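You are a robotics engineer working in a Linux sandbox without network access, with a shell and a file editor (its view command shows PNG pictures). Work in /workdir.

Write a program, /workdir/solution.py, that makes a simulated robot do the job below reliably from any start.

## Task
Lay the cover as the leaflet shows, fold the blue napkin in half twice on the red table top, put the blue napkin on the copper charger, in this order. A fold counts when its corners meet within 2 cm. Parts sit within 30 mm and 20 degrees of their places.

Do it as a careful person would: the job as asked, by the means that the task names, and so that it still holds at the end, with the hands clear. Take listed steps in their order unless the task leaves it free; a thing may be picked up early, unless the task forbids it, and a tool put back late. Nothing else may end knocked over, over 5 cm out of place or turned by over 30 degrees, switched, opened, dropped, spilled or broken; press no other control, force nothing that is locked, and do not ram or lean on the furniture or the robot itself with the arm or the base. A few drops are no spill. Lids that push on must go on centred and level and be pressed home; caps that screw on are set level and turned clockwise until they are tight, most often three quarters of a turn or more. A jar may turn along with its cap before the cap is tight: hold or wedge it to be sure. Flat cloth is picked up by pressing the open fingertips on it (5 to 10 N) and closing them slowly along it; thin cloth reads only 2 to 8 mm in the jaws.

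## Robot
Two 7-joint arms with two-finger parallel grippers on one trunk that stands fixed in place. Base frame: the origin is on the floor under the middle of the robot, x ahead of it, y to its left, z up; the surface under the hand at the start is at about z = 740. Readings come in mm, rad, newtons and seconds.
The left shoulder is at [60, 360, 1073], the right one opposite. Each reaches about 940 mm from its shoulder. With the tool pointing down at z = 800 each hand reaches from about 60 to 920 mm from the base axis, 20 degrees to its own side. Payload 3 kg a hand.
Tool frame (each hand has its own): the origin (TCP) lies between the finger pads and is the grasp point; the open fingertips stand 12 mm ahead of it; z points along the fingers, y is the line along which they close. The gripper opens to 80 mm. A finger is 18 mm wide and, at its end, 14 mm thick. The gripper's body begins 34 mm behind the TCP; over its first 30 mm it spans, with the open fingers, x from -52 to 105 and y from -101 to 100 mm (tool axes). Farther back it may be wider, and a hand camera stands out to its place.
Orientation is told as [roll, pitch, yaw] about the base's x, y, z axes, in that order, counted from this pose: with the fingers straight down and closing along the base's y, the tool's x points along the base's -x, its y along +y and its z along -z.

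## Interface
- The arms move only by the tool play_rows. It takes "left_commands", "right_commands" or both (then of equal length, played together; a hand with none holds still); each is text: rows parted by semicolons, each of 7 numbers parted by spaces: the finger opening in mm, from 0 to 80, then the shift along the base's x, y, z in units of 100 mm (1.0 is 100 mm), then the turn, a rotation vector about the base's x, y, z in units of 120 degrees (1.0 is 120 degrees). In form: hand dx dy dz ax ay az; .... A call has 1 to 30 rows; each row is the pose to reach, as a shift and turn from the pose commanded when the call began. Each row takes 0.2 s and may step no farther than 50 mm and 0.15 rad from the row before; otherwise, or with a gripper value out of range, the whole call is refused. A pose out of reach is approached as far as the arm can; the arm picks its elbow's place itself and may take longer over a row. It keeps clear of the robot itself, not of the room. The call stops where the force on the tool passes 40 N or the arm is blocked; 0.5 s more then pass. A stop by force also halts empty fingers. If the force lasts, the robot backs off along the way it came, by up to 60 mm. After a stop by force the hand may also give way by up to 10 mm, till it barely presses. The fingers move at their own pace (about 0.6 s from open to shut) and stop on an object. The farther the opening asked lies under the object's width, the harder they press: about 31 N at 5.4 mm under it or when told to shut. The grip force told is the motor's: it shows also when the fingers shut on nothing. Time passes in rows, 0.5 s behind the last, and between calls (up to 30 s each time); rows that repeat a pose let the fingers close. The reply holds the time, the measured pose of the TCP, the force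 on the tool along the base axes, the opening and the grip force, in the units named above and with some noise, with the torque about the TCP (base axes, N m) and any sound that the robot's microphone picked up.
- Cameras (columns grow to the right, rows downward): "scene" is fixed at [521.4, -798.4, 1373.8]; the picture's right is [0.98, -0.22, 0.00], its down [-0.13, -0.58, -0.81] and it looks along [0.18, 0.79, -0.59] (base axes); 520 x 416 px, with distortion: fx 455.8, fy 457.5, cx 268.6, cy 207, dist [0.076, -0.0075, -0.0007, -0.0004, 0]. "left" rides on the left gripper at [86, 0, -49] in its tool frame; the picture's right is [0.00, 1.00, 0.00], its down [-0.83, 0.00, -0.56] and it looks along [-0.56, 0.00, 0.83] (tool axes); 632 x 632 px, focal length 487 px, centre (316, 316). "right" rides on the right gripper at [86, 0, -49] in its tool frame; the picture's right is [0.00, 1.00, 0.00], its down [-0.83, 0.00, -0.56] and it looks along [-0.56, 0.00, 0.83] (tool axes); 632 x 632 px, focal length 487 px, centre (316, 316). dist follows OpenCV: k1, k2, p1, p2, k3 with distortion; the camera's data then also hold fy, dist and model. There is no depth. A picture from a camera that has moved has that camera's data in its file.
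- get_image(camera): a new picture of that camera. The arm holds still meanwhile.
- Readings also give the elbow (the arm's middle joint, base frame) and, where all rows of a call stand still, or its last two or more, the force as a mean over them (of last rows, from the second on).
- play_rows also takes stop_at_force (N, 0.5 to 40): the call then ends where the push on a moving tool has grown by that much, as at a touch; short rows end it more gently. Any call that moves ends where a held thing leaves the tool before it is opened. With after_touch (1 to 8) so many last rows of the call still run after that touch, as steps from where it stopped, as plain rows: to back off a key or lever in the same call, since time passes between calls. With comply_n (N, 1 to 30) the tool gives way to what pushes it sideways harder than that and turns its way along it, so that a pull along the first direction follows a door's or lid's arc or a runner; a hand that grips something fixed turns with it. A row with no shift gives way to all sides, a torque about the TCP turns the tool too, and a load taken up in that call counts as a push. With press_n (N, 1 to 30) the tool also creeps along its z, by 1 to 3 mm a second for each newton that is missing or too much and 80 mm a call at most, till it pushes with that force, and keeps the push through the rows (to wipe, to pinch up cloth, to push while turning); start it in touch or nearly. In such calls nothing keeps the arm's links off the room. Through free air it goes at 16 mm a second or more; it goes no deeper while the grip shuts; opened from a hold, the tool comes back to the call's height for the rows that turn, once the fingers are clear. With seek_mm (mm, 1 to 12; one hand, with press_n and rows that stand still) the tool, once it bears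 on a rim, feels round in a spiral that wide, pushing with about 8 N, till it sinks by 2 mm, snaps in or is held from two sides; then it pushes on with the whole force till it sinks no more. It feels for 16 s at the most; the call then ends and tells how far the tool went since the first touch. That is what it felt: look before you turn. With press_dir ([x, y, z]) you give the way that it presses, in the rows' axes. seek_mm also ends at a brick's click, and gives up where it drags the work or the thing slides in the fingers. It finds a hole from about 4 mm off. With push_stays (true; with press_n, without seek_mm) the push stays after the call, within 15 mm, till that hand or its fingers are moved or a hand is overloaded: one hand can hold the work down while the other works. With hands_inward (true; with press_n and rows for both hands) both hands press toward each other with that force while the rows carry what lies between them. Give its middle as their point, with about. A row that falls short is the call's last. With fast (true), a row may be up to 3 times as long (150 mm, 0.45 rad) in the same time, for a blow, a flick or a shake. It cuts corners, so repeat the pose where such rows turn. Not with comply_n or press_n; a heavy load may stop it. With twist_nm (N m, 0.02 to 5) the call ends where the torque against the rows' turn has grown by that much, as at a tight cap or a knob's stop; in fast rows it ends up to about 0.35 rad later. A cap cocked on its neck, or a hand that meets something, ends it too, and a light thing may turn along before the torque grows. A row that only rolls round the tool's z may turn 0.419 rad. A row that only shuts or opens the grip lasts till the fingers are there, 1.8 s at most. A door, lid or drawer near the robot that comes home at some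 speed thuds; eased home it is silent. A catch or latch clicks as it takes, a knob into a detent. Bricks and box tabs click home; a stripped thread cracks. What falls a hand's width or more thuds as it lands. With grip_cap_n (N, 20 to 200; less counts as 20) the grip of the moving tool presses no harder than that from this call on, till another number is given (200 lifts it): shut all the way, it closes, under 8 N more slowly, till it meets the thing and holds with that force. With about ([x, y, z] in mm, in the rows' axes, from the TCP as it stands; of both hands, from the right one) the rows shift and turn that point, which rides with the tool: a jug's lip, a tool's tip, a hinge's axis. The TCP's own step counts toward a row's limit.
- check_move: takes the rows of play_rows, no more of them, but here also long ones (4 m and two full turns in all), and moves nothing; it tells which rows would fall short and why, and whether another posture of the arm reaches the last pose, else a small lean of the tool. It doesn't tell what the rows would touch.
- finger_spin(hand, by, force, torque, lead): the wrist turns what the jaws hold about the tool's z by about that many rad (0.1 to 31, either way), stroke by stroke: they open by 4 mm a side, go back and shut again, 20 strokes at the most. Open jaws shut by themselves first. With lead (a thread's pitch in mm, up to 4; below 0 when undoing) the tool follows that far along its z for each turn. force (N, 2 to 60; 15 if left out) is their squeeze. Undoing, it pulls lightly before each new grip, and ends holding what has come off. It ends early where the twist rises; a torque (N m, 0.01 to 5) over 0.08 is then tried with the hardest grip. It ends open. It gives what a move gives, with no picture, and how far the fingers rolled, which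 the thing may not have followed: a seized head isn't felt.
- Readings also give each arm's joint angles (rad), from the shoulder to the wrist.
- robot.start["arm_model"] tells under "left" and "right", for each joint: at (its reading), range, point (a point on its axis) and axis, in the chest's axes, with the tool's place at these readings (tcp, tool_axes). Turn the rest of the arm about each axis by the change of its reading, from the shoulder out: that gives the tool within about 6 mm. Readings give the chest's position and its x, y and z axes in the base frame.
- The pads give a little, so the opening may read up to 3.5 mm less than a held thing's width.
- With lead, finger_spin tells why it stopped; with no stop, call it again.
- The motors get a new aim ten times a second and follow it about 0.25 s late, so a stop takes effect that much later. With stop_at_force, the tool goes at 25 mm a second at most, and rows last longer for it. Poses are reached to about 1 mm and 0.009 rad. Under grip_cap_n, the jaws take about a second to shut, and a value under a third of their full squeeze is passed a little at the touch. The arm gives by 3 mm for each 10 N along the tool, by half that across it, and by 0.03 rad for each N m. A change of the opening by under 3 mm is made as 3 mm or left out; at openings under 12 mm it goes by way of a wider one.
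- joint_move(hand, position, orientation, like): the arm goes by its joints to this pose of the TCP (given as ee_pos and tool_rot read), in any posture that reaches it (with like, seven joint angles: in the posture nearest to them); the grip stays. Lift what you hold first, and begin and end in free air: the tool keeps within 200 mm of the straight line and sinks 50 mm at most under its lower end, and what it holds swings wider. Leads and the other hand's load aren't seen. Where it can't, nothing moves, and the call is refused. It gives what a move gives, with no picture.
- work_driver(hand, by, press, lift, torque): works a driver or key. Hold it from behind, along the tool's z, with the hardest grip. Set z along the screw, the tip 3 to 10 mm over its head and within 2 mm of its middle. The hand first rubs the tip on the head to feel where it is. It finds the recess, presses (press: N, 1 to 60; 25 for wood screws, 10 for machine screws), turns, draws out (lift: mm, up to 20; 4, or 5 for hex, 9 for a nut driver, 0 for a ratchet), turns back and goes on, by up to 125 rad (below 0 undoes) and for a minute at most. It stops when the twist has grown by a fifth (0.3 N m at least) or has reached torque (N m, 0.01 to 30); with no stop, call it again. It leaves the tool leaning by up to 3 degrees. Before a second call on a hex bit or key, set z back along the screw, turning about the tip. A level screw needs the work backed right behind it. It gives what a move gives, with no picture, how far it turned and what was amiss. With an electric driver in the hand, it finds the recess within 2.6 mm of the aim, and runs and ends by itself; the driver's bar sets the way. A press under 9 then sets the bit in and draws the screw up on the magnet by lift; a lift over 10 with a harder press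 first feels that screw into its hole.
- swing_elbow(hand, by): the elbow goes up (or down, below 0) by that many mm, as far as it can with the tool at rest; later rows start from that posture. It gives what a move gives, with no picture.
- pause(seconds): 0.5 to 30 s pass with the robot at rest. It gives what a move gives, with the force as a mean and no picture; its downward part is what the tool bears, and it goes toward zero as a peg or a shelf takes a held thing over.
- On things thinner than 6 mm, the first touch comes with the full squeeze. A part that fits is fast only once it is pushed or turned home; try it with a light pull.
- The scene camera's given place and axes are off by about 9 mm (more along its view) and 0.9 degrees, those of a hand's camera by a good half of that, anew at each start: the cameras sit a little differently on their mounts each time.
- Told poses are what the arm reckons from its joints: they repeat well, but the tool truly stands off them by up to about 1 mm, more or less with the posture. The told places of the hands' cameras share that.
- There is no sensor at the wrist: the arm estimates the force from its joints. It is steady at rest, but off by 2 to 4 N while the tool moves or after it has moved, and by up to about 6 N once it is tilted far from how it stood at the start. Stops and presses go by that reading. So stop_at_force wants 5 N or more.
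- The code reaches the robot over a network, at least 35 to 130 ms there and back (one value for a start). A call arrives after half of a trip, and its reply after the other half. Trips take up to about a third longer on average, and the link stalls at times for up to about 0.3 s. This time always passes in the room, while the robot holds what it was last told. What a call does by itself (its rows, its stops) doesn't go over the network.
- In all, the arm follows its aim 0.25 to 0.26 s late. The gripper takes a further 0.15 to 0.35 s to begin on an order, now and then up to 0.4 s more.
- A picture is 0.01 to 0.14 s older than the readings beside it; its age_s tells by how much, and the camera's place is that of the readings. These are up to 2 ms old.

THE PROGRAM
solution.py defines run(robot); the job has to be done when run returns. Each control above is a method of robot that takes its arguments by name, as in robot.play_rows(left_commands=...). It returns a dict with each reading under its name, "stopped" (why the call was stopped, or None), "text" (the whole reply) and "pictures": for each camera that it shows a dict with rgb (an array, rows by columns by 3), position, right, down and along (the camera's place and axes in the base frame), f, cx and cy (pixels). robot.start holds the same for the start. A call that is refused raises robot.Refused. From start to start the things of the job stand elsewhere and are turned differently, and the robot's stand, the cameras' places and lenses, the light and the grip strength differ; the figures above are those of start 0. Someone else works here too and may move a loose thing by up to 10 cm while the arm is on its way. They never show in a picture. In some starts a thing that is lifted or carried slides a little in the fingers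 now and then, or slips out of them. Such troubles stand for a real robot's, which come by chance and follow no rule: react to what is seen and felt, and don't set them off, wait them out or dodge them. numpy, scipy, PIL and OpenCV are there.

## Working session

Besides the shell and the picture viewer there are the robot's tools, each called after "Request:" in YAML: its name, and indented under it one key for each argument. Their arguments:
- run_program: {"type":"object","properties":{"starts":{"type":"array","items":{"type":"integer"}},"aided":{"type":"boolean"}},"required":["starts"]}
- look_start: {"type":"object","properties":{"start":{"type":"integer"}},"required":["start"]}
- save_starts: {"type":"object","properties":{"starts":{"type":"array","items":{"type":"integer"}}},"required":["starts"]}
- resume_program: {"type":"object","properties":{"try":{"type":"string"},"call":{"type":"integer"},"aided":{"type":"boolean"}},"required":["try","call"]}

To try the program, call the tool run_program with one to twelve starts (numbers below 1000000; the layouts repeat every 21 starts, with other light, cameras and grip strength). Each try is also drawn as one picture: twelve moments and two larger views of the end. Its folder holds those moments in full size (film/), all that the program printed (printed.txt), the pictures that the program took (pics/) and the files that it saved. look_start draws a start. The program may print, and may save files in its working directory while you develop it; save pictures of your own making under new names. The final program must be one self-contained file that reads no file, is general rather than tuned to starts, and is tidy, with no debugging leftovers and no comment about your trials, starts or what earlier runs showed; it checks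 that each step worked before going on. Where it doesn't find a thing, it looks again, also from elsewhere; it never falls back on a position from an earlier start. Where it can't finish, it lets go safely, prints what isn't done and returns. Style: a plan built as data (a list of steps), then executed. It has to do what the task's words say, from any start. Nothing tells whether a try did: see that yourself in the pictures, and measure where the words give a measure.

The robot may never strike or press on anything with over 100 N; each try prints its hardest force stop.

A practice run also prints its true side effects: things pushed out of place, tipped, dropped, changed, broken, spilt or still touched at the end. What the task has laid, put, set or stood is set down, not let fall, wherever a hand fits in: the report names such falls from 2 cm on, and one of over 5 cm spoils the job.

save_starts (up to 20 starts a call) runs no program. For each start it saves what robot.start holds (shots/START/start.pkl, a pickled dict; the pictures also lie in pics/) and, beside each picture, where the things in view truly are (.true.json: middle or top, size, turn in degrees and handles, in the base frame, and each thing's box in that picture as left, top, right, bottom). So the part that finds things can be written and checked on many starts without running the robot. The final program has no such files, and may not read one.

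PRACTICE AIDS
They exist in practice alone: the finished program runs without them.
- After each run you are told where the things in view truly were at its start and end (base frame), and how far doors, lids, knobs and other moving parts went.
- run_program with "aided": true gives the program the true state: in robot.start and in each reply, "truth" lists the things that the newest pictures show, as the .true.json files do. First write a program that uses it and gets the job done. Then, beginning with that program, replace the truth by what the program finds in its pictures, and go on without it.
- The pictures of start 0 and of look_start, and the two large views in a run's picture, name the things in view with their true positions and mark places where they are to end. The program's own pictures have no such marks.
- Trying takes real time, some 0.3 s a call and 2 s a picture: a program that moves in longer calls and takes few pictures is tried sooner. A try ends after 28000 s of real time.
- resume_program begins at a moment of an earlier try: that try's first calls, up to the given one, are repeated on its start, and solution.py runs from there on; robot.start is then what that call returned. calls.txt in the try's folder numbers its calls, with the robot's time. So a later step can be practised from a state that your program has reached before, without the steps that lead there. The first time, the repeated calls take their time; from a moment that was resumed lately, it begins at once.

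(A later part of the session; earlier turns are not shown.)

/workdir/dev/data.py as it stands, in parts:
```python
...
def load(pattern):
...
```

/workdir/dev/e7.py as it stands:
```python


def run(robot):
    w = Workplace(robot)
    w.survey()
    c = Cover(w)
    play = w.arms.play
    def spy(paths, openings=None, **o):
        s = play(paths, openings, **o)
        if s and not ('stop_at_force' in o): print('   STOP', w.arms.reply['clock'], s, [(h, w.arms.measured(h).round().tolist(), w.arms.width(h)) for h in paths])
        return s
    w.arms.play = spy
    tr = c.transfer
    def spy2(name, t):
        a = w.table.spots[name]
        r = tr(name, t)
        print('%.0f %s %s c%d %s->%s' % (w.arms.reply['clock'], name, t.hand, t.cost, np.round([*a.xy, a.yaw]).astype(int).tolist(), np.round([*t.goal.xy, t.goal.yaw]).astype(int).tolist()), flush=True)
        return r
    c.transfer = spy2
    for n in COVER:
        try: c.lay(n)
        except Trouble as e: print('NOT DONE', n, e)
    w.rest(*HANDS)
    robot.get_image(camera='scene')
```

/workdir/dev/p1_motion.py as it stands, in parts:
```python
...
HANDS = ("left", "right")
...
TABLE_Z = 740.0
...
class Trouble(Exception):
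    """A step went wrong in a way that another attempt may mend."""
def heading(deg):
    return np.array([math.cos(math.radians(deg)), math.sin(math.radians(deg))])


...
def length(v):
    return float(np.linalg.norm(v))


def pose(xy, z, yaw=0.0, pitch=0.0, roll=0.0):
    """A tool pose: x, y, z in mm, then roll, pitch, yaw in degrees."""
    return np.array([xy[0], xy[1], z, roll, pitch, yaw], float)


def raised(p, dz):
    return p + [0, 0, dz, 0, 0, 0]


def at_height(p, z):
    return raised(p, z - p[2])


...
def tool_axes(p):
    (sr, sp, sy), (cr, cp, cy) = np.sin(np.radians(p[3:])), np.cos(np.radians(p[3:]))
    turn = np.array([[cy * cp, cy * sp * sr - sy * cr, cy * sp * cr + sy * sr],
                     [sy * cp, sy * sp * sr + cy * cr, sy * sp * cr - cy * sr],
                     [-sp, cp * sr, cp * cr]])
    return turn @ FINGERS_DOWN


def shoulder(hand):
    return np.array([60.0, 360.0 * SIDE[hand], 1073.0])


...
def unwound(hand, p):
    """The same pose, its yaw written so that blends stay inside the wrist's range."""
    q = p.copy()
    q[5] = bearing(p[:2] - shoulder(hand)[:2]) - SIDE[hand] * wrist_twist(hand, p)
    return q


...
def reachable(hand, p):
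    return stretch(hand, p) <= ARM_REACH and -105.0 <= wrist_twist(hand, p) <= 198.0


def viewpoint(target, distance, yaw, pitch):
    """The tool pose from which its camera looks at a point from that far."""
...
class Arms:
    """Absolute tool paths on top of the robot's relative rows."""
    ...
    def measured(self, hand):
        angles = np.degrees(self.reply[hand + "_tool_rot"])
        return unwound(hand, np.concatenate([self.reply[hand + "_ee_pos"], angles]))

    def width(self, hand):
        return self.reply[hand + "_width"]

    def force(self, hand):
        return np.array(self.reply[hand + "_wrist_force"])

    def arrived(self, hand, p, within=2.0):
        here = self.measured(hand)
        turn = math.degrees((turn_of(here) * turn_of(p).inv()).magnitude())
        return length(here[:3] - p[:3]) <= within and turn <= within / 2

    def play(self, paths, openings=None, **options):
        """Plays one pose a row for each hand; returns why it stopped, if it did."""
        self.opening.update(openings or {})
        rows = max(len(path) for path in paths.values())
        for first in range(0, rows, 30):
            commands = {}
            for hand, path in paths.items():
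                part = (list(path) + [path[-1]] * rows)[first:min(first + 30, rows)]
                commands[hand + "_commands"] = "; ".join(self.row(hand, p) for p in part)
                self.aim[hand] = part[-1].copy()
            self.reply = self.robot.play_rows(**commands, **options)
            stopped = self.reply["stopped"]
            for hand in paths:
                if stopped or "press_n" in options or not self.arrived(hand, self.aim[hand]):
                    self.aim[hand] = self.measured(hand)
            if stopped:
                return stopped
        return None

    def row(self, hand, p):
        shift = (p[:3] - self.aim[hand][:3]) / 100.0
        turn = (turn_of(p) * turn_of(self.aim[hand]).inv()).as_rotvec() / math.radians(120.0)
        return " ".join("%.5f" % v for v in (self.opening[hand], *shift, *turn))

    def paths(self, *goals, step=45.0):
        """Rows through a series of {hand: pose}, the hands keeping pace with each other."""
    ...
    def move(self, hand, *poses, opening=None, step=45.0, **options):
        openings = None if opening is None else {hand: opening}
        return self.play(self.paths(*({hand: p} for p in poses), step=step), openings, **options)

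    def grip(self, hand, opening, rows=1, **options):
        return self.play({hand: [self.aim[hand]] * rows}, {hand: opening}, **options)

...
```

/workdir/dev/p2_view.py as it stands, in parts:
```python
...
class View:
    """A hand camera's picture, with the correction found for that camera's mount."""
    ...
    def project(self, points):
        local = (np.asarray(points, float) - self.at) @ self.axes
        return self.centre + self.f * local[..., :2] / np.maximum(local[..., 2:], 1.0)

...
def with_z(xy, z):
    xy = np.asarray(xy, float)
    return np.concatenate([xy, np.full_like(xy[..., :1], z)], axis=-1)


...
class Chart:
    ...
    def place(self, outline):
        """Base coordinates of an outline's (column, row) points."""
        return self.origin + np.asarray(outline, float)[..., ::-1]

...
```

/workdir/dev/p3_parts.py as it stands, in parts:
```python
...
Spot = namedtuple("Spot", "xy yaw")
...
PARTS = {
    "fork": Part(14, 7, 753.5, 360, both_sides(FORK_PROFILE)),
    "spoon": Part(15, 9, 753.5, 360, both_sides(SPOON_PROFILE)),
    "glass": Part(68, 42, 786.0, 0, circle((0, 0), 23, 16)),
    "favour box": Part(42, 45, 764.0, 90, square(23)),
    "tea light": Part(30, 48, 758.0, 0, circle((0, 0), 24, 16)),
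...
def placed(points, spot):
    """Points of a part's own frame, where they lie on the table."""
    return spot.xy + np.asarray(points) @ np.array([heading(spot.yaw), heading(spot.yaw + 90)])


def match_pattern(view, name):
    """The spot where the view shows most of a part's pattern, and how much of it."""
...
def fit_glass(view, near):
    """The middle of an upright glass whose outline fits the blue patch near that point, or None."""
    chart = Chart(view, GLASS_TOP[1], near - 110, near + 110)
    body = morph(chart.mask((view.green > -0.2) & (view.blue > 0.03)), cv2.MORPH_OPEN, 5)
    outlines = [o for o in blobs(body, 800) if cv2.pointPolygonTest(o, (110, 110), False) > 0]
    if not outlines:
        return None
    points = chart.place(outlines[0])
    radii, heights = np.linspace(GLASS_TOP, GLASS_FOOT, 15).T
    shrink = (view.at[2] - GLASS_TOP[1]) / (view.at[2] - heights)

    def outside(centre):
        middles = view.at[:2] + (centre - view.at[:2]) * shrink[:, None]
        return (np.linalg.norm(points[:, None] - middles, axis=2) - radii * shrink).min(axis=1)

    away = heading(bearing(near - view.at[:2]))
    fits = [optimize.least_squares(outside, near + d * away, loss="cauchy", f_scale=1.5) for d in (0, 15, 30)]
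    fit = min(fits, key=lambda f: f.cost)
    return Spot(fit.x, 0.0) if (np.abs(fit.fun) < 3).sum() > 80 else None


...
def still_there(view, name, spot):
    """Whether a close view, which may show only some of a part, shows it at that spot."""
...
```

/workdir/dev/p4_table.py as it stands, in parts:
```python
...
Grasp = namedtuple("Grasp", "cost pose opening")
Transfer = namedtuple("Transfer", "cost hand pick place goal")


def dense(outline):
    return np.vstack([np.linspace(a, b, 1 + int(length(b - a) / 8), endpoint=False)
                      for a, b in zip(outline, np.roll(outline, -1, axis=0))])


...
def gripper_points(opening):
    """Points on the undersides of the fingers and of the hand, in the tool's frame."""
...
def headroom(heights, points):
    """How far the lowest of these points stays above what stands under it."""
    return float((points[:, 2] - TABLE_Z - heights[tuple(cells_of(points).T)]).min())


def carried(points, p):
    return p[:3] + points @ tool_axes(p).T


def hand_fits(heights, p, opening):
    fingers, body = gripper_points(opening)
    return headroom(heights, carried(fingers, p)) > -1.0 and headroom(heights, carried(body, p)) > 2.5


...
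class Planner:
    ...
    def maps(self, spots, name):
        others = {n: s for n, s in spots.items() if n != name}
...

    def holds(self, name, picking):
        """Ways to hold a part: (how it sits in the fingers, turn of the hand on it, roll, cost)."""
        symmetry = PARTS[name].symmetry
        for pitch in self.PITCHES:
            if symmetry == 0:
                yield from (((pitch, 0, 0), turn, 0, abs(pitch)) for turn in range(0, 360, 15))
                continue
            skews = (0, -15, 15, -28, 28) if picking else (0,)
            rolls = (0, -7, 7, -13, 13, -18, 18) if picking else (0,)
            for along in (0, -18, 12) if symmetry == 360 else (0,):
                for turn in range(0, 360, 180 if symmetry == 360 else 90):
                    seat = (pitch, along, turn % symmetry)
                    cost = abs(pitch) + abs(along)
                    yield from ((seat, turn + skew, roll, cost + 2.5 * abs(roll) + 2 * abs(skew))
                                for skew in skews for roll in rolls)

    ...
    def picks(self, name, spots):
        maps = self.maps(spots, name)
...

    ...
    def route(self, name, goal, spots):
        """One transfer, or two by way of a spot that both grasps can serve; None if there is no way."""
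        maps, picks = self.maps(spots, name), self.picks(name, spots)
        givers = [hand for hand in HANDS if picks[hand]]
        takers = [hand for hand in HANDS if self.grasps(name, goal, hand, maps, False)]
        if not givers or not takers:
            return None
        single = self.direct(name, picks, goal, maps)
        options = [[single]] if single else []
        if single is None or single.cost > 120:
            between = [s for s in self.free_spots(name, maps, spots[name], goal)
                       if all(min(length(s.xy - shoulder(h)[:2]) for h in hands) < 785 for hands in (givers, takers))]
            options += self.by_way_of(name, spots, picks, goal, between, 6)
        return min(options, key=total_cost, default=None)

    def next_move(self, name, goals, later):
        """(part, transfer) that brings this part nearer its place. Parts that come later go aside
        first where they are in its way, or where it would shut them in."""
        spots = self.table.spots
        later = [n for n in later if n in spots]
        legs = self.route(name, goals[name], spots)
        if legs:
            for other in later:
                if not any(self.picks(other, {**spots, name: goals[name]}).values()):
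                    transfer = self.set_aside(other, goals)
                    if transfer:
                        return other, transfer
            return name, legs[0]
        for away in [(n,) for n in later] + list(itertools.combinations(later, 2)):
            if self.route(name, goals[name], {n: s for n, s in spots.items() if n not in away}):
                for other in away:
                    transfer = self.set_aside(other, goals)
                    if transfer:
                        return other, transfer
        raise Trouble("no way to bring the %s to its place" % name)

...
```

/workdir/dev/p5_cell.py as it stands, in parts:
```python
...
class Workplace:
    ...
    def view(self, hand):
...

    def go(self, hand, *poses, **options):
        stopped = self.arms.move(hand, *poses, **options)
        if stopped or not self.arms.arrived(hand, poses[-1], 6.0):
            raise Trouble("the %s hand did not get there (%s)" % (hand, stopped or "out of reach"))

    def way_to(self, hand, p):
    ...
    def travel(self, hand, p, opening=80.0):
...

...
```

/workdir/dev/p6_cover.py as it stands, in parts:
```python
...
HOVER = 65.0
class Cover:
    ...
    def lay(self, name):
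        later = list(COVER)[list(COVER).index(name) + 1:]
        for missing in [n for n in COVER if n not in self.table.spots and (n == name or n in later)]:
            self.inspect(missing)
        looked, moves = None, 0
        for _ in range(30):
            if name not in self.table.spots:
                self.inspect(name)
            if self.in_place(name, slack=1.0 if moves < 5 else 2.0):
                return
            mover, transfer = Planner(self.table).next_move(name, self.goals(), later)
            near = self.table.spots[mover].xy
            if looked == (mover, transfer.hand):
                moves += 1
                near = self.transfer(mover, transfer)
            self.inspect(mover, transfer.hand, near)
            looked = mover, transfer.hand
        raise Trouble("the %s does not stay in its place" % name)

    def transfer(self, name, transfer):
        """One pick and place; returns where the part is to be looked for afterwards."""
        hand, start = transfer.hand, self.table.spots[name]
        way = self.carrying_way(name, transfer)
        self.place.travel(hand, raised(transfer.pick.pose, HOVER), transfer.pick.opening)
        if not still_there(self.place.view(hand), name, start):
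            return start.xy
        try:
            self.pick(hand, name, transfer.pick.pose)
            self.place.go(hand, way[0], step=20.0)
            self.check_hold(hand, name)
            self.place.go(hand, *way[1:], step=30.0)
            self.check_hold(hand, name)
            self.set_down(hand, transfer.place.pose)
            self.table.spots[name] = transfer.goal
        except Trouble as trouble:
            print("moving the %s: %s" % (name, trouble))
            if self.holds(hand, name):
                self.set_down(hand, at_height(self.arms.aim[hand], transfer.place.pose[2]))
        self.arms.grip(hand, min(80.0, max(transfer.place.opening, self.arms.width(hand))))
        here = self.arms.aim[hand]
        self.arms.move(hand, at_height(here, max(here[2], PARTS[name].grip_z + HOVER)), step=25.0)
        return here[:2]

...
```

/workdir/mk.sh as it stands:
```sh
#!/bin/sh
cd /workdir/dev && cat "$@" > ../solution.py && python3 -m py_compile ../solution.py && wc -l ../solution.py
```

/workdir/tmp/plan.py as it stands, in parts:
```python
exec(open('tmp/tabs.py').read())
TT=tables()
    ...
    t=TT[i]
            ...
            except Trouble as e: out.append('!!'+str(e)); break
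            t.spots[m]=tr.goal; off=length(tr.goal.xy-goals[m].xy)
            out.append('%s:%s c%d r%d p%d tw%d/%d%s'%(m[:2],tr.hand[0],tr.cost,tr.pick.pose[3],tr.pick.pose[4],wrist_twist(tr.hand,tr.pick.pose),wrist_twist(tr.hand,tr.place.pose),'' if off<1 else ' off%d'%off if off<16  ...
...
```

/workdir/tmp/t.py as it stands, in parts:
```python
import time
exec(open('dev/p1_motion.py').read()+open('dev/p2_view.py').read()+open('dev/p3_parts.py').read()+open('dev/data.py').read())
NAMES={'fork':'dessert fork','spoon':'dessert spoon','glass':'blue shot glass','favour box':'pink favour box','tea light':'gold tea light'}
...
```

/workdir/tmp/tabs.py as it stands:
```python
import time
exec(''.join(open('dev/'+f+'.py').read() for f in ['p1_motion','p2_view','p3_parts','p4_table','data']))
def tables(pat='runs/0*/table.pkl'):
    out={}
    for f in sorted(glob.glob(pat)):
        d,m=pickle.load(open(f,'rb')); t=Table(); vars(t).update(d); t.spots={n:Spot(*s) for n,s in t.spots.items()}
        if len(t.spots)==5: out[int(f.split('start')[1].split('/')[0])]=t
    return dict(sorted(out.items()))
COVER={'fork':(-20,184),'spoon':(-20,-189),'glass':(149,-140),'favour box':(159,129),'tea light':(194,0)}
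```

View /workdir/tmp/a.png

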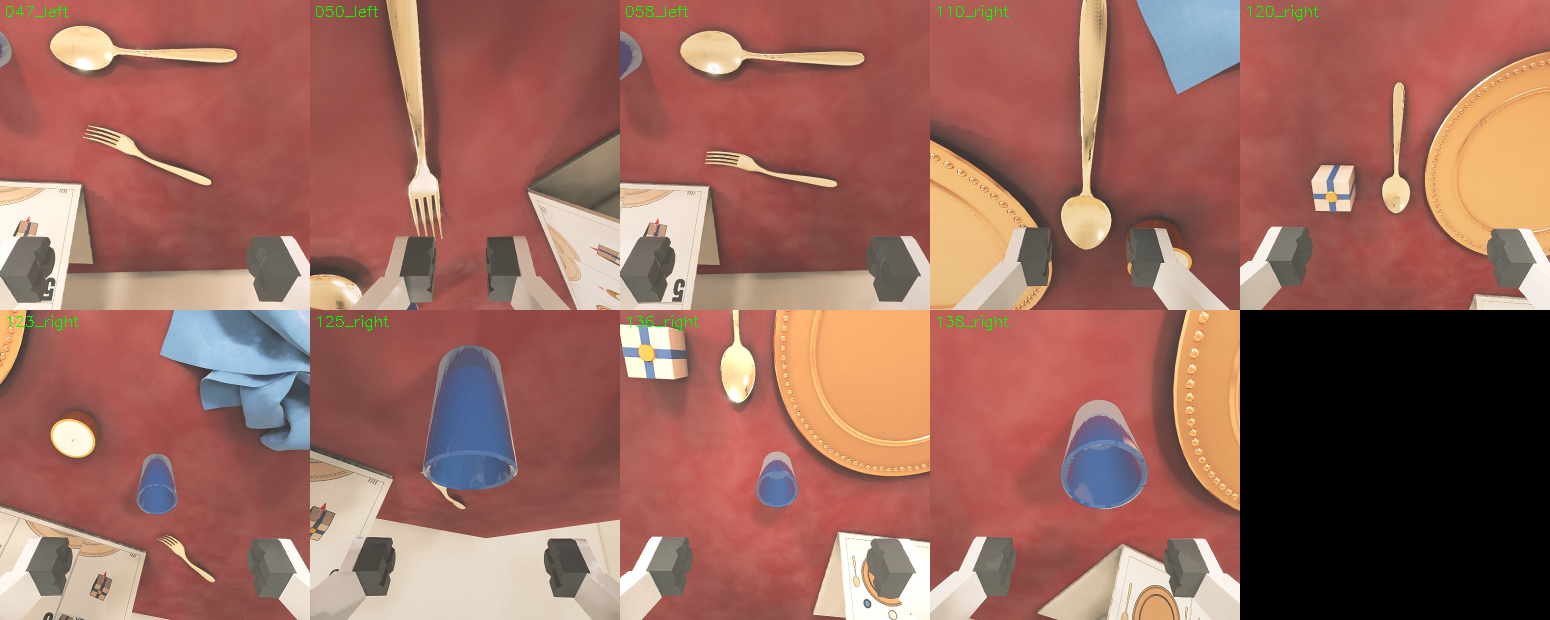

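```bash
cd /workdir && cat > dev/e8.py <<'E'


def run(robot):
    g = Arms(robot); h = 'left'
    def T(n):
        g.move(h, viewpoint([820, 300, 740], 400, 0, 0), opening=80)
        for t in robot.get_image(camera=h)['truth']:
            if t['name'] == n: return Spot(np.array(t['centre'][:2]), t['yaw'])
    g.move('right', pose((430, -430), 1050))
    for name, roll, along in (('dessert spoon', 18, 0), ('dessert spoon', 18, -40), ('dessert spoon', 13, 0), ('dessert fork', 18, 0), ('dessert fork', 18, -40), ('dessert fork', 18, 15)):
        s = T(name)
        p = pose(placed([along, 0], s), 750, s.yaw, 0, roll)
        p[:2] -= 11 * tool_axes(p)[:2, 2]
        g.move(h, at_height(p, 880), at_height(p, 775), opening=22)
        g.move(h, p, step=5, stop_at_force=6); z0 = g.measured(h)[2]
        g.grip(h, 13); g.move(h, at_height(g.aim[h], 750), step=3, stop_at_force=6); z1 = g.measured(h)[2]
        g.move(h, raised(g.aim[h], -1.0), opening=0); g.grip(h, 0); w0 = g.width(h); f = g.force(h)
        g.move(h, raised(g.aim[h], 15)); w1 = g.width(h)
        g.move(h, raised(g.aim[h], -13), step=4); g.grip(h, 22); g.move(h, raised(g.aim[h], 120))
        print(name, roll, along, s, 'z', z0, z1, 'w', w0, w1, f, 'after', T(name))
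E
./mk.sh p1_motion.py p2_view.py p3_parts.py e8.py
cat > tmp/g.py <<'E'
exec(open('tmp/tabs.py').read())
from PIL import Image
def pic(f):
    d=json.load(open(f.replace('.png','.json'))); d['rgb']=np.array(Image.open(f).convert('RGB')); return d
ims=[]
for f in ['136_right','123_right','138_right']:
    v=View(pic('runs/011_start11/pics/%s.png'%f))
    s,_=match_pattern(v,'glass'); c=v.project([*s.xy,790]).astype(int)
    sl=np.s_[max(c[1]-100,0):max(c[1]-100,0)+200,c[0]-100:c[0]+100]
    ims.append(np.hstack([v.rgb[sl][...,::-1]]+[cv2.applyColorMap(np.clip(x[sl],0,255).astype(np.uint8),cv2.COLORMAP_JET) for x in ((v.green+0.8)*255/1.2,(v.blue+0.2)*255/0.7)]))
    print(v.green[c[1]-70:c[1]+60:6,c[0]].round(2).tolist());print(v.blue[c[1]-70:c[1]+60:6,c[0]].round(2).tolist())
cv2.imwrite('tmp/a.png',cv2.resize(np.vstack(ims),None,fx=1.5,fy=1.5))
E
python3 tmp/g.py | sed 's/0000000[0-9]*//g; s/9999[0-9]*//g' | cut -c1-300
```

```text
532 ../solution.py
[-0.38, -0.11, -0.10, -0.18000000715255737, -0.14, -0.02, 0.05, 0.21, 0.12, 0.17000000178813934, 0.23000000417232513, 0.23, 0.25, 0.25, 0.27000001072883606, 0.25, 0.27000001072883606, 0.2800000011920929, 0.28, -0.12, -0.6000000238418579, -0.6100000143051147]
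[-0.03, -0.03, -0.00, 0.18, 0.3100000023841858, 0.31, 0.3400000035762787, 0.28, 0.14, 0.23000000417232513, 0.34, 0.34, 0.3400000035762787, 0.34, 0.34, 0.3400000035762787, 0.34, 0.34, 0.34, 0.25, -0.05, -0.05]
[0.05, -0.07, 0.05, 0.1, 0.15, 0.18, 0.23000000417232513, 0.23, 0.25, 0.2800000011920929, 0.23000000417232513, 0.31, 0.3100000023841858, 0.30000001192092896, 0.3100000023841858, 0.3100000023841858, 0.30000001192092896, 0.31, 0.31, 0.2800000011920929, -0.6200000047683716, -0.6000000238418579]
[0.07, 0.21, 0.34, 0.36000001430511475, 0.3700000047683716, 0.37, 0.3700000047683716, 0.4, 0.4, 0.38, 0.34, 0.34, 0.36000001430511475, 0.36000001430511475, 0.34, 0.34, 0.36000001430511475, 0.34, 0.36000001430511475, 0.30000001192092896, -0.05, -0.05]
[0.00, 0.05, 0.1, 0.14, 0.21, 0.23000000417232513, 0.15, 0.18000000715255737, 0.27000001072883606, 0.2800000011920929, 0.27000001072883606, 0.2800000011920929, 0.28, 0.30000001192092896, 0.28, 0.30000001192092896, 0.30000001192092896, 0.30000001192092896, 0.3100000023841858, 0.3100000023841858, 0.31
[0.3400000035762787, 0.34, 0.36000001430511475, 0.37, 0.3100000023841858, 0.28, 0.23000000417232513, 0.25, 0.36000001430511475, 0.36000001430511475, 0.36000001430511475, 0.36000001430511475, 0.36000001430511475, 0.3700000047683716, 0.37, 0.36000001430511475, 0.36000001430511475, 0.3700000047683716, [ WARN:0@0.370] global loadsave.cpp:1063 imwrite_ Unsupported depth image for selected encoder is fallbacked to CV_8U.
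```

Request:
run_program:
  starts: [11]
  aided: true

```text
start 11: the program crashed; ended at 88 s after 62 calls; force stops 0; side effects: none; picture: runs/012_start11/film.png
truly, at the start (base frame, mm): dessert fork middle [902.0, 306.0, 746.0], turned -121.0 degrees; dessert spoon middle [773.0, 303.0, 747.0], turned -95.0 degrees; blue shot glass middle [764.0, 153.0, 774.0], turned -60.0 degrees; pink favour box middle [729.0, -399.0, 761.0], turned -93.0 degrees; gold tea light middle [748.0, 47.0, 755.0], turned -88.0 degrees; blue napkin middle [588.0, 220.0, 758.0], its own corners [[619.0, 304.0, 742.0], [673.0, 174.0, 741.0], [638.0, 104.0, 741.0], [505.0, 228.0, 741.0]], 29% lying open; red table top top [810.0, 0.0, 740.0], turned -90.0 degrees; cover charger top [650.0, -170.0, 745.0], turned -90.0 degrees; copper charger middle [650.0, -170.0, 747.0], turned -90.0 degrees; leaflet middle [1017.0, -13.0, 873.0], turned -95.0 degrees
truly, at the end (base frame, mm): dessert fork middle [933.0, 389.0, 746.0], turned -123.0 degrees; dessert spoon middle [761.0, 305.0, 747.0], turned -111.0 degrees; blue shot glass middle [764.0, 153.0, 774.0], turned -60.0 degrees; pink favour box middle [729.0, -399.0, 761.0], turned -93.0 degrees; gold tea light middle [748.0, 47.0, 755.0], turned -88.0 degrees; blue napkin middle [588.0, 220.0, 758.0], its own corners [[619.0, 304.0, 742.0], [673.0, 174.0, 741.0], [638.0, 104.0, 741.0], [505.0, 228.0, 741.0]], 29% lying open; red table top top [810.0, 0.0, 740.0], turned -90.0 degrees; cover charger top [650.0, -170.0, 745.0], turned -90.0 degrees; leaflet middle [1017.0, -13.0, 873.0], turned -95.0 degrees
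dessert spoon 18 0 Spot(xy=array([773., 303.]), yaw=-95.0) z 759.1 758.0 w 8.7 8.7 [-0.5 -0.5  3.9] after Spot(xy=array([773., 303.]), yaw=-96.0)
dessert spoon 18 -40 Spot(xy=array([773., 303.]), yaw=-96.0) z 759.3 757.8 w 2.7 2.7 [-0.6  0.6  9.4] after Spot(xy=array([761., 305.]), yaw=-111.0)
dessert spoon 13 0 Spot(xy=array([761., 305.]), yaw=-111.0) z 757.6 756.6 w 9.2 9.2 [-0.2  0.4  3.9] after Spot(xy=array([761., 305.]), yaw=-111.0)
dessert fork 18 0 Spot(xy=array([902., 306.]), yaw=-121.0) z 762.5 760.9 w 0.0 0.0 [-0.7  0.4  2.1] after Spot(xy=array([933., 389.]), yaw=-123.0)
Traceback (most recent call last):
  File "solution.py", line 527, in run
    g.move(h, p, step=5, stop_at_force=6); z0 = g.measured(h)[2]
    ~~~~~~^^^^^^^^^^^^^^^^^^^^^^^^^^^^^^^
  File "solution.py", line 173, in move
    return self.play(self.paths(*({hand: p} for p in poses), step=step), openings, **options)
           ~~~~~~~~~^^^^^^^^^^^^^^^^^^^^^^^^^^^^^^^^^^^^^^^^^^^^^^^^^^^^^^^^^^^^^^^^^^^^^^^^^
  File "solution.py", line 144, in play
    self.reply = self.robot.play_rows(**commands, **options)
                 ~~~~~~~~~~~~~~~~~~~~^^^^^^^^^^^^^^^^^^^^^^^
Refused: row 1 steps farther than a row can; nothing moved
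```

View /workdir/tmp/a.png

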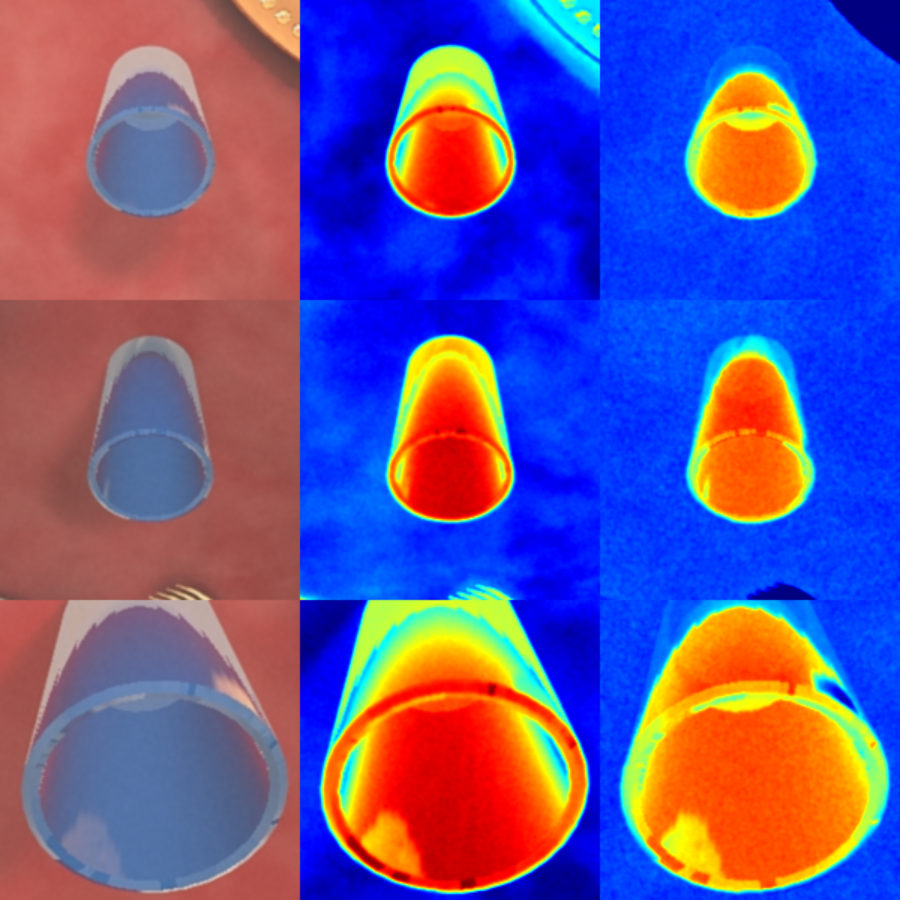

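```bash
cd /workdir && tail -12 runs/012_start11/calls.txt; cat > dev/e9.py <<'E'


def run(robot):
    g = Arms(robot); h = 'left'
    print(robot.start['text'])
    print(g.aim[h])
    s = Spot(np.array([933., 389]), -123)
    p = pose(placed([-40, 0], s), 750, s.yaw, 0, 18)
    P = g.paths({h: p}, step=5)[h]
    print(P[:2], [g.row(h, q) for q in P[:2]])
    try: print(g.move(h, p, step=5, stop_at_force=6), g.reply['text'])
    except robot.Refused as e: print(e)
E
./mk.sh p1_motion.py p2_view.py p3_parts.py e9.py
```

```text
50 72.9 s play_rows
51 73.7 s play_rows
52 74.5 s play_rows
53 75.9 s play_rows
54 77.0 s play_rows
55 78.3 s play_rows
56 82.5 s play_rows
57 82.5 s get_image
58 83.3 s play_rows
59 83.3 s get_image
60 87.2 s play_rows
61 88.4 s play_rows
524 ../solution.py
```

Request:
resume_program:
  try: "runs/012_start11"
  call: 61
  aided: true

```text
start 11: the program ran to its end; ended at 90 s after 1 calls; force stops 0; side effects: none; picture: runs/013_start11/film.png
truly, at the start (base frame, mm): dessert fork middle [902.0, 306.0, 746.0], turned -121.0 degrees; dessert spoon middle [773.0, 303.0, 747.0], turned -95.0 degrees; blue shot glass middle [764.0, 153.0, 774.0], turned -60.0 degrees; pink favour box middle [729.0, -399.0, 761.0], turned -93.0 degrees; gold tea light middle [748.0, 47.0, 755.0], turned -88.0 degrees; blue napkin middle [588.0, 220.0, 758.0], its own corners [[619.0, 304.0, 742.0], [673.0, 174.0, 741.0], [638.0, 104.0, 741.0], [505.0, 228.0, 741.0]], 29% lying open; red table top top [810.0, 0.0, 740.0], turned -90.0 degrees; cover charger top [650.0, -170.0, 745.0], turned -90.0 degrees; copper charger middle [650.0, -170.0, 747.0], turned -90.0 degrees; leaflet middle [1017.0, -13.0, 873.0], turned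 -95.0 degrees
truly, at the end (base frame, mm): dessert fork middle [933.0, 389.0, 746.0], turned -123.0 degrees; dessert spoon middle [761.0, 305.0, 747.0], turned -111.0 degrees; blue shot glass middle [764.0, 153.0, 774.0], turned -60.0 degrees; pink favour box middle [729.0, -399.0, 761.0], turned -93.0 degrees; gold tea light middle [748.0, 47.0, 755.0], turned -88.0 degrees; blue napkin middle [588.0, 220.0, 758.0], its own corners [[619.0, 304.0, 742.0], [673.0, 174.0, 741.0], [638.0, 104.0, 741.0], [505.0, 228.0, 741.0]], 29% lying open; red table top top [810.0, 0.0, 740.0], turned -90.0 degrees; cover charger top [650.0, -170.0, 745.0], turned -90.0 degrees; leaflet middle [1017.0, -13.0, 873.0], turned -95.0 degrees
clock: 88.4
left_ee_pos: [915.6, 409.1, 888.0]
left_tool_rot: [0.278, 0.002, -1.89]
left_wrist_force: [-0.9, 1.0, 1.1]
left_torque: [0.09, -0.24, 0.12]
left_width: 22.1
left_grip_force: 0.0
left_joint angles: [-0.141, 1.339, 0.239, 0.459, -0.133, 1.098, -1.96]
left_elbow: [384.9, 387.0, 1068.1]
left hand out of reach, approached as far as the arm can: row 3 (row 3: the arm is stretched; short by 6.0 mm and 0.017 rad)
right_ee_pos: [430.0, -430.0, 1049.6]
right_tool_rot: [0.0, 0.0, -0.002]
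right_wrist_force: [0.4, 0.8, -1.4]
right_torque: [0.06, -0.04, -0.11]
right_width: 80.0
right_grip_force: 0.0
right_joint angles: [0.005, -0.515, -0.185, 2.632, -0.106, 1.019, -0.098]
right_elbow: [-25.1, -376.1, 1388.1]
left joints allow a turn about the tool's z of: [1.745, -4.189]
chest position: [0.0, -0.1, 1072.9]
chest axes: [[1.0, 0.0, 0.0], [0.0, 1.0, 0.0], [0.0, 0.0, 1.0]]
[ 9.15600000e+02  4.09100000e+02  8.88000000e+02  1.59282267e+01
  1.14591559e-01 -1.08289023e+02]
[array([ 9.16951226e+02,  4.09563684e+02,  8.83241379e+02,  1.59996672e+01,
        1.10640126e-01, -1.08796298e+02]), array([ 9.18302453e+02,  4.10027367e+02,  8.78482759e+02,  1.60711076e+01,
        1.06688693e-01, -1.09303573e+02])] ['22.10000 0.01351 0.00464 -0.04759 -0.00022 -0.00055 -0.00423', '22.10000 0.02702 0.00927 -0.09517 -0.00045 -0.00111 -0.00846']
None clock: 89.5
left_ee_pos: [916.2, 409.7, 878.5]
left_tool_rot: [0.285, 0.007, -1.908]
left_wrist_force: [-0.9, -0.4, 2.5]
left_torque: [0.17, -0.1, 0.04]
left_width: 22.1
left_grip_force: 0.0
left_joint angles: [-0.129, 1.382, 0.213, 0.403, -0.105, 1.101, -1.988]
left_elbow: [385.2, 384.8, 1052.8]
left hand out of reach, approached as far as the arm can: row 3 (row 3: the arm is stretched; short by 6.0 mm and 0.017 rad)
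right_ee_pos: [430.0, -430.0, 1049.6]
right_tool_rot: [0.0, 0.0, -0.002]
right_wrist_force: [0.9, 0.6, -2.0]
right_torque: [0.05, 0.01, -0.09]
right_width: 80.0
right_grip_force: 0.1
right_joint angles: [0.005, -0.515, -0.185, 2.632, -0.106, 1.019, -0.098]
right_elbow: [-25.1, -376.1, 1388.1]
left joints allow a turn about the tool's z of: [1.571, -4.189]
chest position: [0.0, -0.1, 1072.9]
chest axes: [[1.0, 0.0, 0.0], [0.0, 1.0, 0.0], [0.0, 0.0, 1.0]]
```

```bash
cd /workdir && python3 - <<'E'
def sub(f,a,b):
    s=open(f).read(); assert s.count(a)==1,(f,a,s.count(a)); open(f,'w').write(s.replace(a,b))
sub('dev/p1_motion.py','''            stopped = self.reply["stopped"]
            for hand in paths:
                if stopped or "press_n" in options or not self.arrived(hand, self.aim[hand]):
                    self.aim[hand] = self.measured(hand)
            if stopped:
                return stopped
''','''            stopped = self.reply["stopped"]
            if "out of reach" in self.reply["text"] or not ("press_n" in options or all(
                    self.arrived(hand, self.aim[hand], 6.0) for hand in paths)):
                stopped = stopped or "fell short"
            if stopped or "press_n" in options:
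                self.aim.update({hand: self.measured(hand) for hand in paths})
            if stopped:
                return stopped
''')
sub('dev/p3_parts.py','(view.green > -0.2) & (view.blue > 0.03)','(view.green > -0.27) & (view.blue > -0.07)')
sub('dev/p5_cell.py','''        if stopped or not self.arms.arrived(hand, poses[-1], 6.0):
            raise Trouble("the %s hand did not get there (%s)" % (hand, stopped or "out of reach"))
''','''        if stopped:
            raise Trouble("the %s hand did not get there (%s)" % (hand, stopped))
''')
sub('dev/p4_table.py','''Transfer = namedtuple("Transfer", "cost hand pick place goal")
''','''Transfer = namedtuple("Transfer", "cost hand pick place goal")
Pull = namedtuple("Pull", "cost hand start end")
PULL_OPENING = 50.0
''')
sub('dev/p4_table.py','''            rolls = (0, -7, 7, -13, 13, -18, 18) if picking else (0,)
''','''            rolls = (0, -7, 7, -13, 13, -18, 18)[:1 if not picking else 3 if symmetry == 360 else 7]
''')
sub('dev/p4_table.py','''        if not givers or not takers:
            return None
''','''        if not givers or not takers:
            return self.pull(name, spots, maps) if takers and PARTS[name].symmetry == 360 else None
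''')
sub('dev/p4_table.py','''    def next_move(self''','''    def pull(self, name, spots, maps):
        """Cutlery beyond the reach of a level grasp is drawn nearer with two fingertips."""
        spot, outline = spots[name], dense(PARTS[name].outline)
        hand = min(HANDS, key=lambda h: length(spot.xy - shoulder(h)[:2]))
        inward = max((spot.yaw + 90, spot.yaw - 90), key=lambda a: heading(a) @ (shoulder(hand)[:2] - spot.xy))
        for distance, pitch, skew in itertools.product((85, 70, 55, 40, 25), (20, 30, 38, 45), (0, -12, 12)):
            line = [Spot(spot.xy + d * heading(inward), spot.yaw) for d in np.linspace(0, distance, 6)]
            start, end = (unwound(hand, pose(spot.xy + d * heading(inward), TABLE_Z, inward + skew, pitch))
                          for d in (-30, distance - 8))
            lift = TABLE_Z + 1.5 - carried(gripper_points(PULL_OPENING)[0], start)[:, 2].min()
            start, end = raised(start, lift), raised(end, lift)
            if (all(reachable(hand, p) and hand_fits(maps[1], p, PULL_OPENING) for p in np.linspace(start, end, 6))
                    and all(headroom(maps[2], with_z(placed(outline, s), TABLE_Z)) >= 0 for s in line[1:])
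                    and any(self.picks(name, {**spots, name: line[-1]}).values())):
                return [Pull(200.0, hand, start, end)]
        return None

    def next_move(self''')
sub('dev/p6_cover.py','''                near = self.transfer(mover, transfer)
''','''                near = (self.pull if isinstance(transfer, Pull) else self.transfer)(mover, transfer)
''')
sub('dev/p6_cover.py','''    def transfer(self''','''    def pull(self, name, pull):
        """Draws cutlery nearer; returns where it is to be looked for afterwards."""
        hand, start = pull.hand, self.table.spots[name]
        self.place.travel(hand, raised(pull.start, HOVER), PULL_OPENING)
        if not still_there(self.place.view(hand), name, start):
            return start.xy
        self.arms.move(hand, pull.start, step=5.0, stop_at_force=7.0)
        if self.arms.measured(hand)[2] < pull.start[2] + 3.0:
            self.arms.move(hand, at_height(pull.end, self.arms.aim[hand][2]), step=5.0, stop_at_force=20.0)
        self.arms.move(hand, raised(self.arms.aim[hand], HOVER), step=25.0)
        return self.arms.aim[hand][:2]

    def transfer(self''')
sub('dev/e7.py','''    c.transfer = spy2
''','''    c.transfer = spy2
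    pl = c.pull
    def spy3(name, t):
        print('%.0f pull' % w.arms.reply['clock'], name, w.table.spots[name], t.start.round(), t.end.round()); return pl(name, t)
    c.pull = spy3
''')
sub('tmp/plan.py','''            t.spots[m]=tr.goal;''','''            if isinstance(tr,Pull):
                out.append('%s:pull %d p%d'%(m[:2],length(tr.end-tr.start)-22,tr.start[4])); s=t.spots[m]; d=(tr.end-tr.start)[:2]; t.spots[m]=Spot(s.xy+d*(1-22/length(d)),s.yaw); continue
            t.spots[m]=tr.goal;''')
E
python3 tmp/plan.py 11 15 17 13; ./mk.sh p1_motion.py p2_view.py p3_parts.py p4_table.py p5_cell.py p6_cover.py e7.py
```

```text
11 5s fo:l c154 r7 p30 tw117/-31 | fa:r c41 r0 p0 tw0/7->670,-440,0 | sp:l c87 r0 p0 tw89/-28->610,60,0 | sp:r c62 r7 p0 tw-37/0 | gl:r c114 r0 p-30 tw8/26 | fa:r c78 r0 p-10 tw97/-22 | te:r c68 r0 p-10 tw14/16
15 5s fo:l c60 r0 p0 tw86/-23 | sp:l c261 r7 p30 tw118/-19->610,160,0 | sp:r c103 r7 p0 tw-43/-9 | gl:r c96 r0 p-20 tw8/3 | fa:r c166 r0 p30 tw80/150 | te:l c72 r0 p-10 tw43/-98->530,160,0 | te:r c87 r0 p-15 tw27/-5
17 5s fo:l c195 r7 p30 tw119/-39->650,260,30 | fo:l c59 r0 p0 tw-39/-37 | sp:l c58 r0 p0 tw79/-35->630,-40,0 | sp:r c61 r7 p0 tw-29/9 | gl:r c45 r0 p0 tw-16/78 | fa:r c78 r0 p-15 tw104/-16 | te:r c60 r0 p-10 tw21/23
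13 2s fo:l c104 r7 p0 tw91/-32 | sp:l c87 r0 p0 tw91/-30->570,60,0 | sp:r c62 r7 p0 tw-39/0 | gl:r c49 r0 p0 tw-36/26 | te:r c126 r0 p30 tw171/134->770,60,0 | fa:r c73 r0 p-10 tw19/-23 | te:r c82 r0 p-15 tw-15/16
1134 ../solution.py
```

Request:
run_program:
  starts: [11,15,3,13]
  aided: true

```text
start 11: the program ran to its end; ended at 231 s after 133 calls; force stops 0; side effects: none; picture: runs/014_start11/film.png
truly, at the start (base frame, mm): dessert fork middle [902.0, 306.0, 746.0], turned -121.0 degrees; dessert spoon middle [773.0, 303.0, 747.0], turned -95.0 degrees; blue shot glass middle [764.0, 153.0, 774.0], turned -60.0 degrees; pink favour box middle [729.0, -399.0, 761.0], turned -93.0 degrees; gold tea light middle [748.0, 47.0, 755.0], turned -88.0 degrees; blue napkin middle [588.0, 220.0, 758.0], its own corners [[619.0, 304.0, 742.0], [673.0, 174.0, 741.0], [638.0, 104.0, 741.0], [505.0, 228.0, 741.0]], 29% lying open; red table top top [810.0, 0.0, 740.0], turned -90.0 degrees; cover charger top [650.0, -170.0, 745.0], turned -90.0 degrees; copper charger middle [650.0, -170.0, 747.0], turned -90.0 degrees; leaflet middle [1017.0, -13.0, 873.0], turned -95.0 degrees
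truly, at the end (base frame, mm): dessert fork middle [630.0, 12.0, 746.0], turned -1.0 degrees; dessert spoon middle [626.0, -363.0, 747.0], turned -1.0 degrees; blue shot glass middle [797.0, -311.0, 774.0], turned -76.0 degrees; pink favour box middle [808.0, -43.0, 761.0], turned 179.0 degrees; gold tea light middle [841.0, -172.0, 755.0], turned -104.0 degrees; blue napkin middle [588.0, 220.0, 758.0], its own corners [[619.0, 304.0, 742.0], [673.0, 174.0, 741.0], [638.0, 104.0, 741.0], [505.0, 228.0, 741.0]], 29% lying open; red table top top [810.0, 0.0, 740.0], turned -90.0 degrees; cover charger top [650.0, -170.0, 745.0], turned -90.0 degrees
79 fork left c165 [902, 304, -121]->[630, 13, 0]
103 favour box right c41 [730, -399, -3]->[670, -440, 0]
132 spoon left c87 [775, 300, -94]->[610, 60, 0]
159 spoon right c62 [610, 60, 0]->[628, -360, 0]
182 glass right c115 [764, 153, 0]->[797, -312, 0]
206 favour box right c78 [671, -440, 0]->[809, -43, 0]
226 tea light right c69 [749, 47, 0]->[843, -172, 0]

start 15: the program ran to its end; ended at 206 s after 111 calls; force stops 0; side effects: none; picture: runs/014_start15/film.png
truly, at the start (base frame, mm): dessert fork middle [820.0, 270.0, 746.0], turned -93.0 degrees; dessert spoon middle [899.0, 374.0, 747.0], turned -91.0 degrees; blue shot glass middle [742.0, 152.0, 774.0], turned -56.0 degrees; pink favour box middle [687.0, -308.0, 761.0], turned -95.0 degrees; gold tea light middle [821.0, 135.0, 755.0], turned -104.0 degrees; blue napkin middle [588.0, 320.0, 758.0], its own corners [[619.0, 404.0, 742.0], [673.0, 274.0, 741.0], [638.0, 204.0, 741.0], [505.0, 328.0, 741.0]], 29% lying open; red table top top [810.0, 100.0, 740.0], turned -90.0 degrees; cover charger top [650.0, -70.0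, 745.0], turned -90.0 degrees; copper charger middle [650.0, -70.0, 747.0], turned -90.0 degrees; leaflet middle [1004.0, -42.0, 873.0], turned -95.0 degrees
truly, at the end (base frame, mm): dessert fork middle [630.0, 113.0, 746.0], turned 0.0 degrees; dessert spoon middle [899.0, 374.0, 747.0], turned -91.0 degrees; blue shot glass middle [799.0, -211.0, 774.0], turned -88.0 degrees; pink favour box middle [813.0, 57.0, 761.0], turned 90.0 degrees; gold tea light middle [845.0, -73.0, 755.0], turned -44.0 degrees; blue napkin middle [588.0, 320.0, 758.0], its own corners [[619.0, 404.0, 742.0], [673.0, 274.0, 741.0], [638.0, 204.0, 741.0], [505.0, 328.0, 741.0]], 29% lying open; red table top top [810.0, 100.0, 740.0], turned -90.0 degrees; cover charger top [650.0, -70.0, 745.0], turned -90.0 degrees
77 fork left c60 [822, 268, -93]->[631, 113, 0]
   STOP 89.0 fell short [('left', [842.0, 368.0, 925.0, 3.0, 10.0, -38.0], 31.6)]
NOT DONE spoon the left hand did not get there (fell short)
114 glass right c97 [744, 150, 0]->[799, -211, 0]
139 favour box right c136 [690, -310, -5]->[810, 58, 0]
   STOP 142.0 fell short [('right', [789.0, 50.0, 894.0, 0.0, 23.0, 144.0], 80.0)]
NOT DONE favour box the right hand did not get there (fell short)
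171 tea light left c73 [824, 135, 0]->[550, 160, 0]
200 tea light right c87 [551, 158, 0]->[845, -71, 0]

start 3: the program ran to its end; ended at 322 s after 207 calls; force stops 0; side effects: none; picture: runs/014_start3/film.png
truly, at the start (base frame, mm): dessert fork middle [827.0, 272.0, 746.0], turned -92.0 degrees; dessert spoon middle [762.0, 301.0, 747.0], turned -85.0 degrees; blue shot glass middle [733.0, 30.0, 774.0], turned -76.0 degrees; pink favour box middle [939.0, -376.0, 761.0], turned -44.0 degrees; gold tea light middle [699.0, 106.0, 755.0], turned -110.0 degrees; blue napkin middle [588.0, 220.0, 758.0], its own corners [[619.0, 304.0, 742.0], [673.0, 174.0, 741.0], [638.0, 104.0, 741.0], [505.0, 228.0, 741.0]], 29% lying open; red table top top [810.0, 0.0, 740.0], turned -90.0 degrees; cover charger top [650.0, -170.0, 745.0], turned -90.0 degrees; copper charger middle [650.0, -170.0, 747.0], turned -90.0 degrees; leaflet middle [1014.0, 5.0, 873.0], turned -101.0 degrees
truly, at the end (base frame, mm): dessert fork middle [792.0, 258.0, 746.0], turned -76.0 degrees; dessert spoon middle [762.0, 301.0, 747.0], turned -85.0 degrees; blue shot glass middle [797.0, -311.0, 774.0], turned -91.0 degrees; pink favour box middle [804.0, -41.0, 761.0], turned -4.0 degrees; gold tea light middle [843.0, -173.0, 755.0], turned -125.0 degrees; blue napkin middle [588.0, 220.0, 758.0], its own corners [[619.0, 304.0, 742.0], [673.0, 174.0, 741.0], [638.0, 104.0, 741.0], [505.0, 228.0, 741.0]], 29% lying open; red table top top [810.0, 0.0, 740.0], turned -90.0 degrees; cover charger top [650.0, -170.0, 745.0], turned -90.0 degrees
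72 glass right c47 [734, 31, 0]->[810, -480, 0]
   STOP 92.7 stopped in row 4 (left hand): the held thing left the tool; the commanded pose is now the measured one [('left', [774.0, 202.0, 824.0, -0.0, 0.0, -66.0], 0.0)]
moving the fork: the left hand did not get there (stopped in row 4 (left hand): the held thing left the tool; the commanded pose is now the measured one)
94 fork left c92 [829, 271, -92]->[632, 15, -1]
NOT DONE fork the fork is not to be seen
NOT DONE spoon the spoon is not to be seen
260 glass right c40 [809, -480, 0]->[798, -311, -1]
290 favour box right c223 [943, -375, -44]->[810, -42, -1]
317 tea light right c67 [700, 108, 0]->[844, -171, -1]

start 13: the program ran to its end; ended at 172 s after 99 calls; force stops 0; side effects: none; picture: runs/014_start13/film.png
truly, at the start (base frame, mm): dessert fork middle [850.0, 287.0, 746.0], turned -96.0 degrees; dessert spoon middle [761.0, 247.0, 747.0], turned -101.0 degrees; blue shot glass middle [680.0, 106.0, 774.0], turned -60.0 degrees; pink favour box middle [670.0, -462.0, 761.0], turned -80.0 degrees; gold tea light middle [842.0, -21.0, 755.0], turned -86.0 degrees; blue napkin middle [588.0, 220.0, 758.0], its own corners [[619.0, 304.0, 742.0], [673.0, 174.0, 741.0], [638.0, 104.0, 741.0], [505.0, 228.0, 741.0]], 29% lying open; red table top top [810.0, 0.0, 740.0], turned -90.0 degrees; cover charger top [650.0, -170.0, 745.0], turned -90.0 degrees; copper charger middle [650.0, -170.0, 747.0], turned -90.0 degrees
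truly, at the end (base frame, mm): dessert fork middle [629.0, 13.0, 746.0], turned -1.0 degrees; dessert spoon middle [626.0, -364.0, 747.0], turned -1.0 degrees; blue shot glass middle [797.0, -312.0, 774.0], turned -15.0 degrees; pink favour box middle [670.0, -462.0, 761.0], turned -80.0 degrees; gold tea light middle [842.0, -21.0, 755.0], turned -86.0 degrees; blue napkin middle [588.0, 220.0, 758.0], its own corners [[619.0, 304.0, 742.0], [673.0, 174.0, 741.0], [638.0, 104.0, 741.0], [505.0, 228.0, 741.0]], 29% lying open; red table top top [810.0, 0.0, 740.0], turned -90.0 degrees; cover charger top [650.0, -170.0, 745.0], turned -90.0 degrees
74 fork left c106 [851, 284, -96]->[631, 14, -1]
101 spoon left c87 [763, 244, -100]->[570, 60, -1]
128 spoon right c74 [569, 62, 0]->[627, -359, -1]
152 glass right c49 [680, 107, 0]->[796, -311, -1]
   STOP 160.4 fell short [('right', [772.0, -37.0, 930.0, 0.0, 7.0, 58.0], 74.1)]
NOT DONE favour box the right hand did not get there (fell short)
   STOP 167.7 fell short [('right', [773.0, -38.0, 933.0, -0.0, 7.0, 55.0], 74.1)]
NOT DONE tea light the right hand did not get there (fell short)
```

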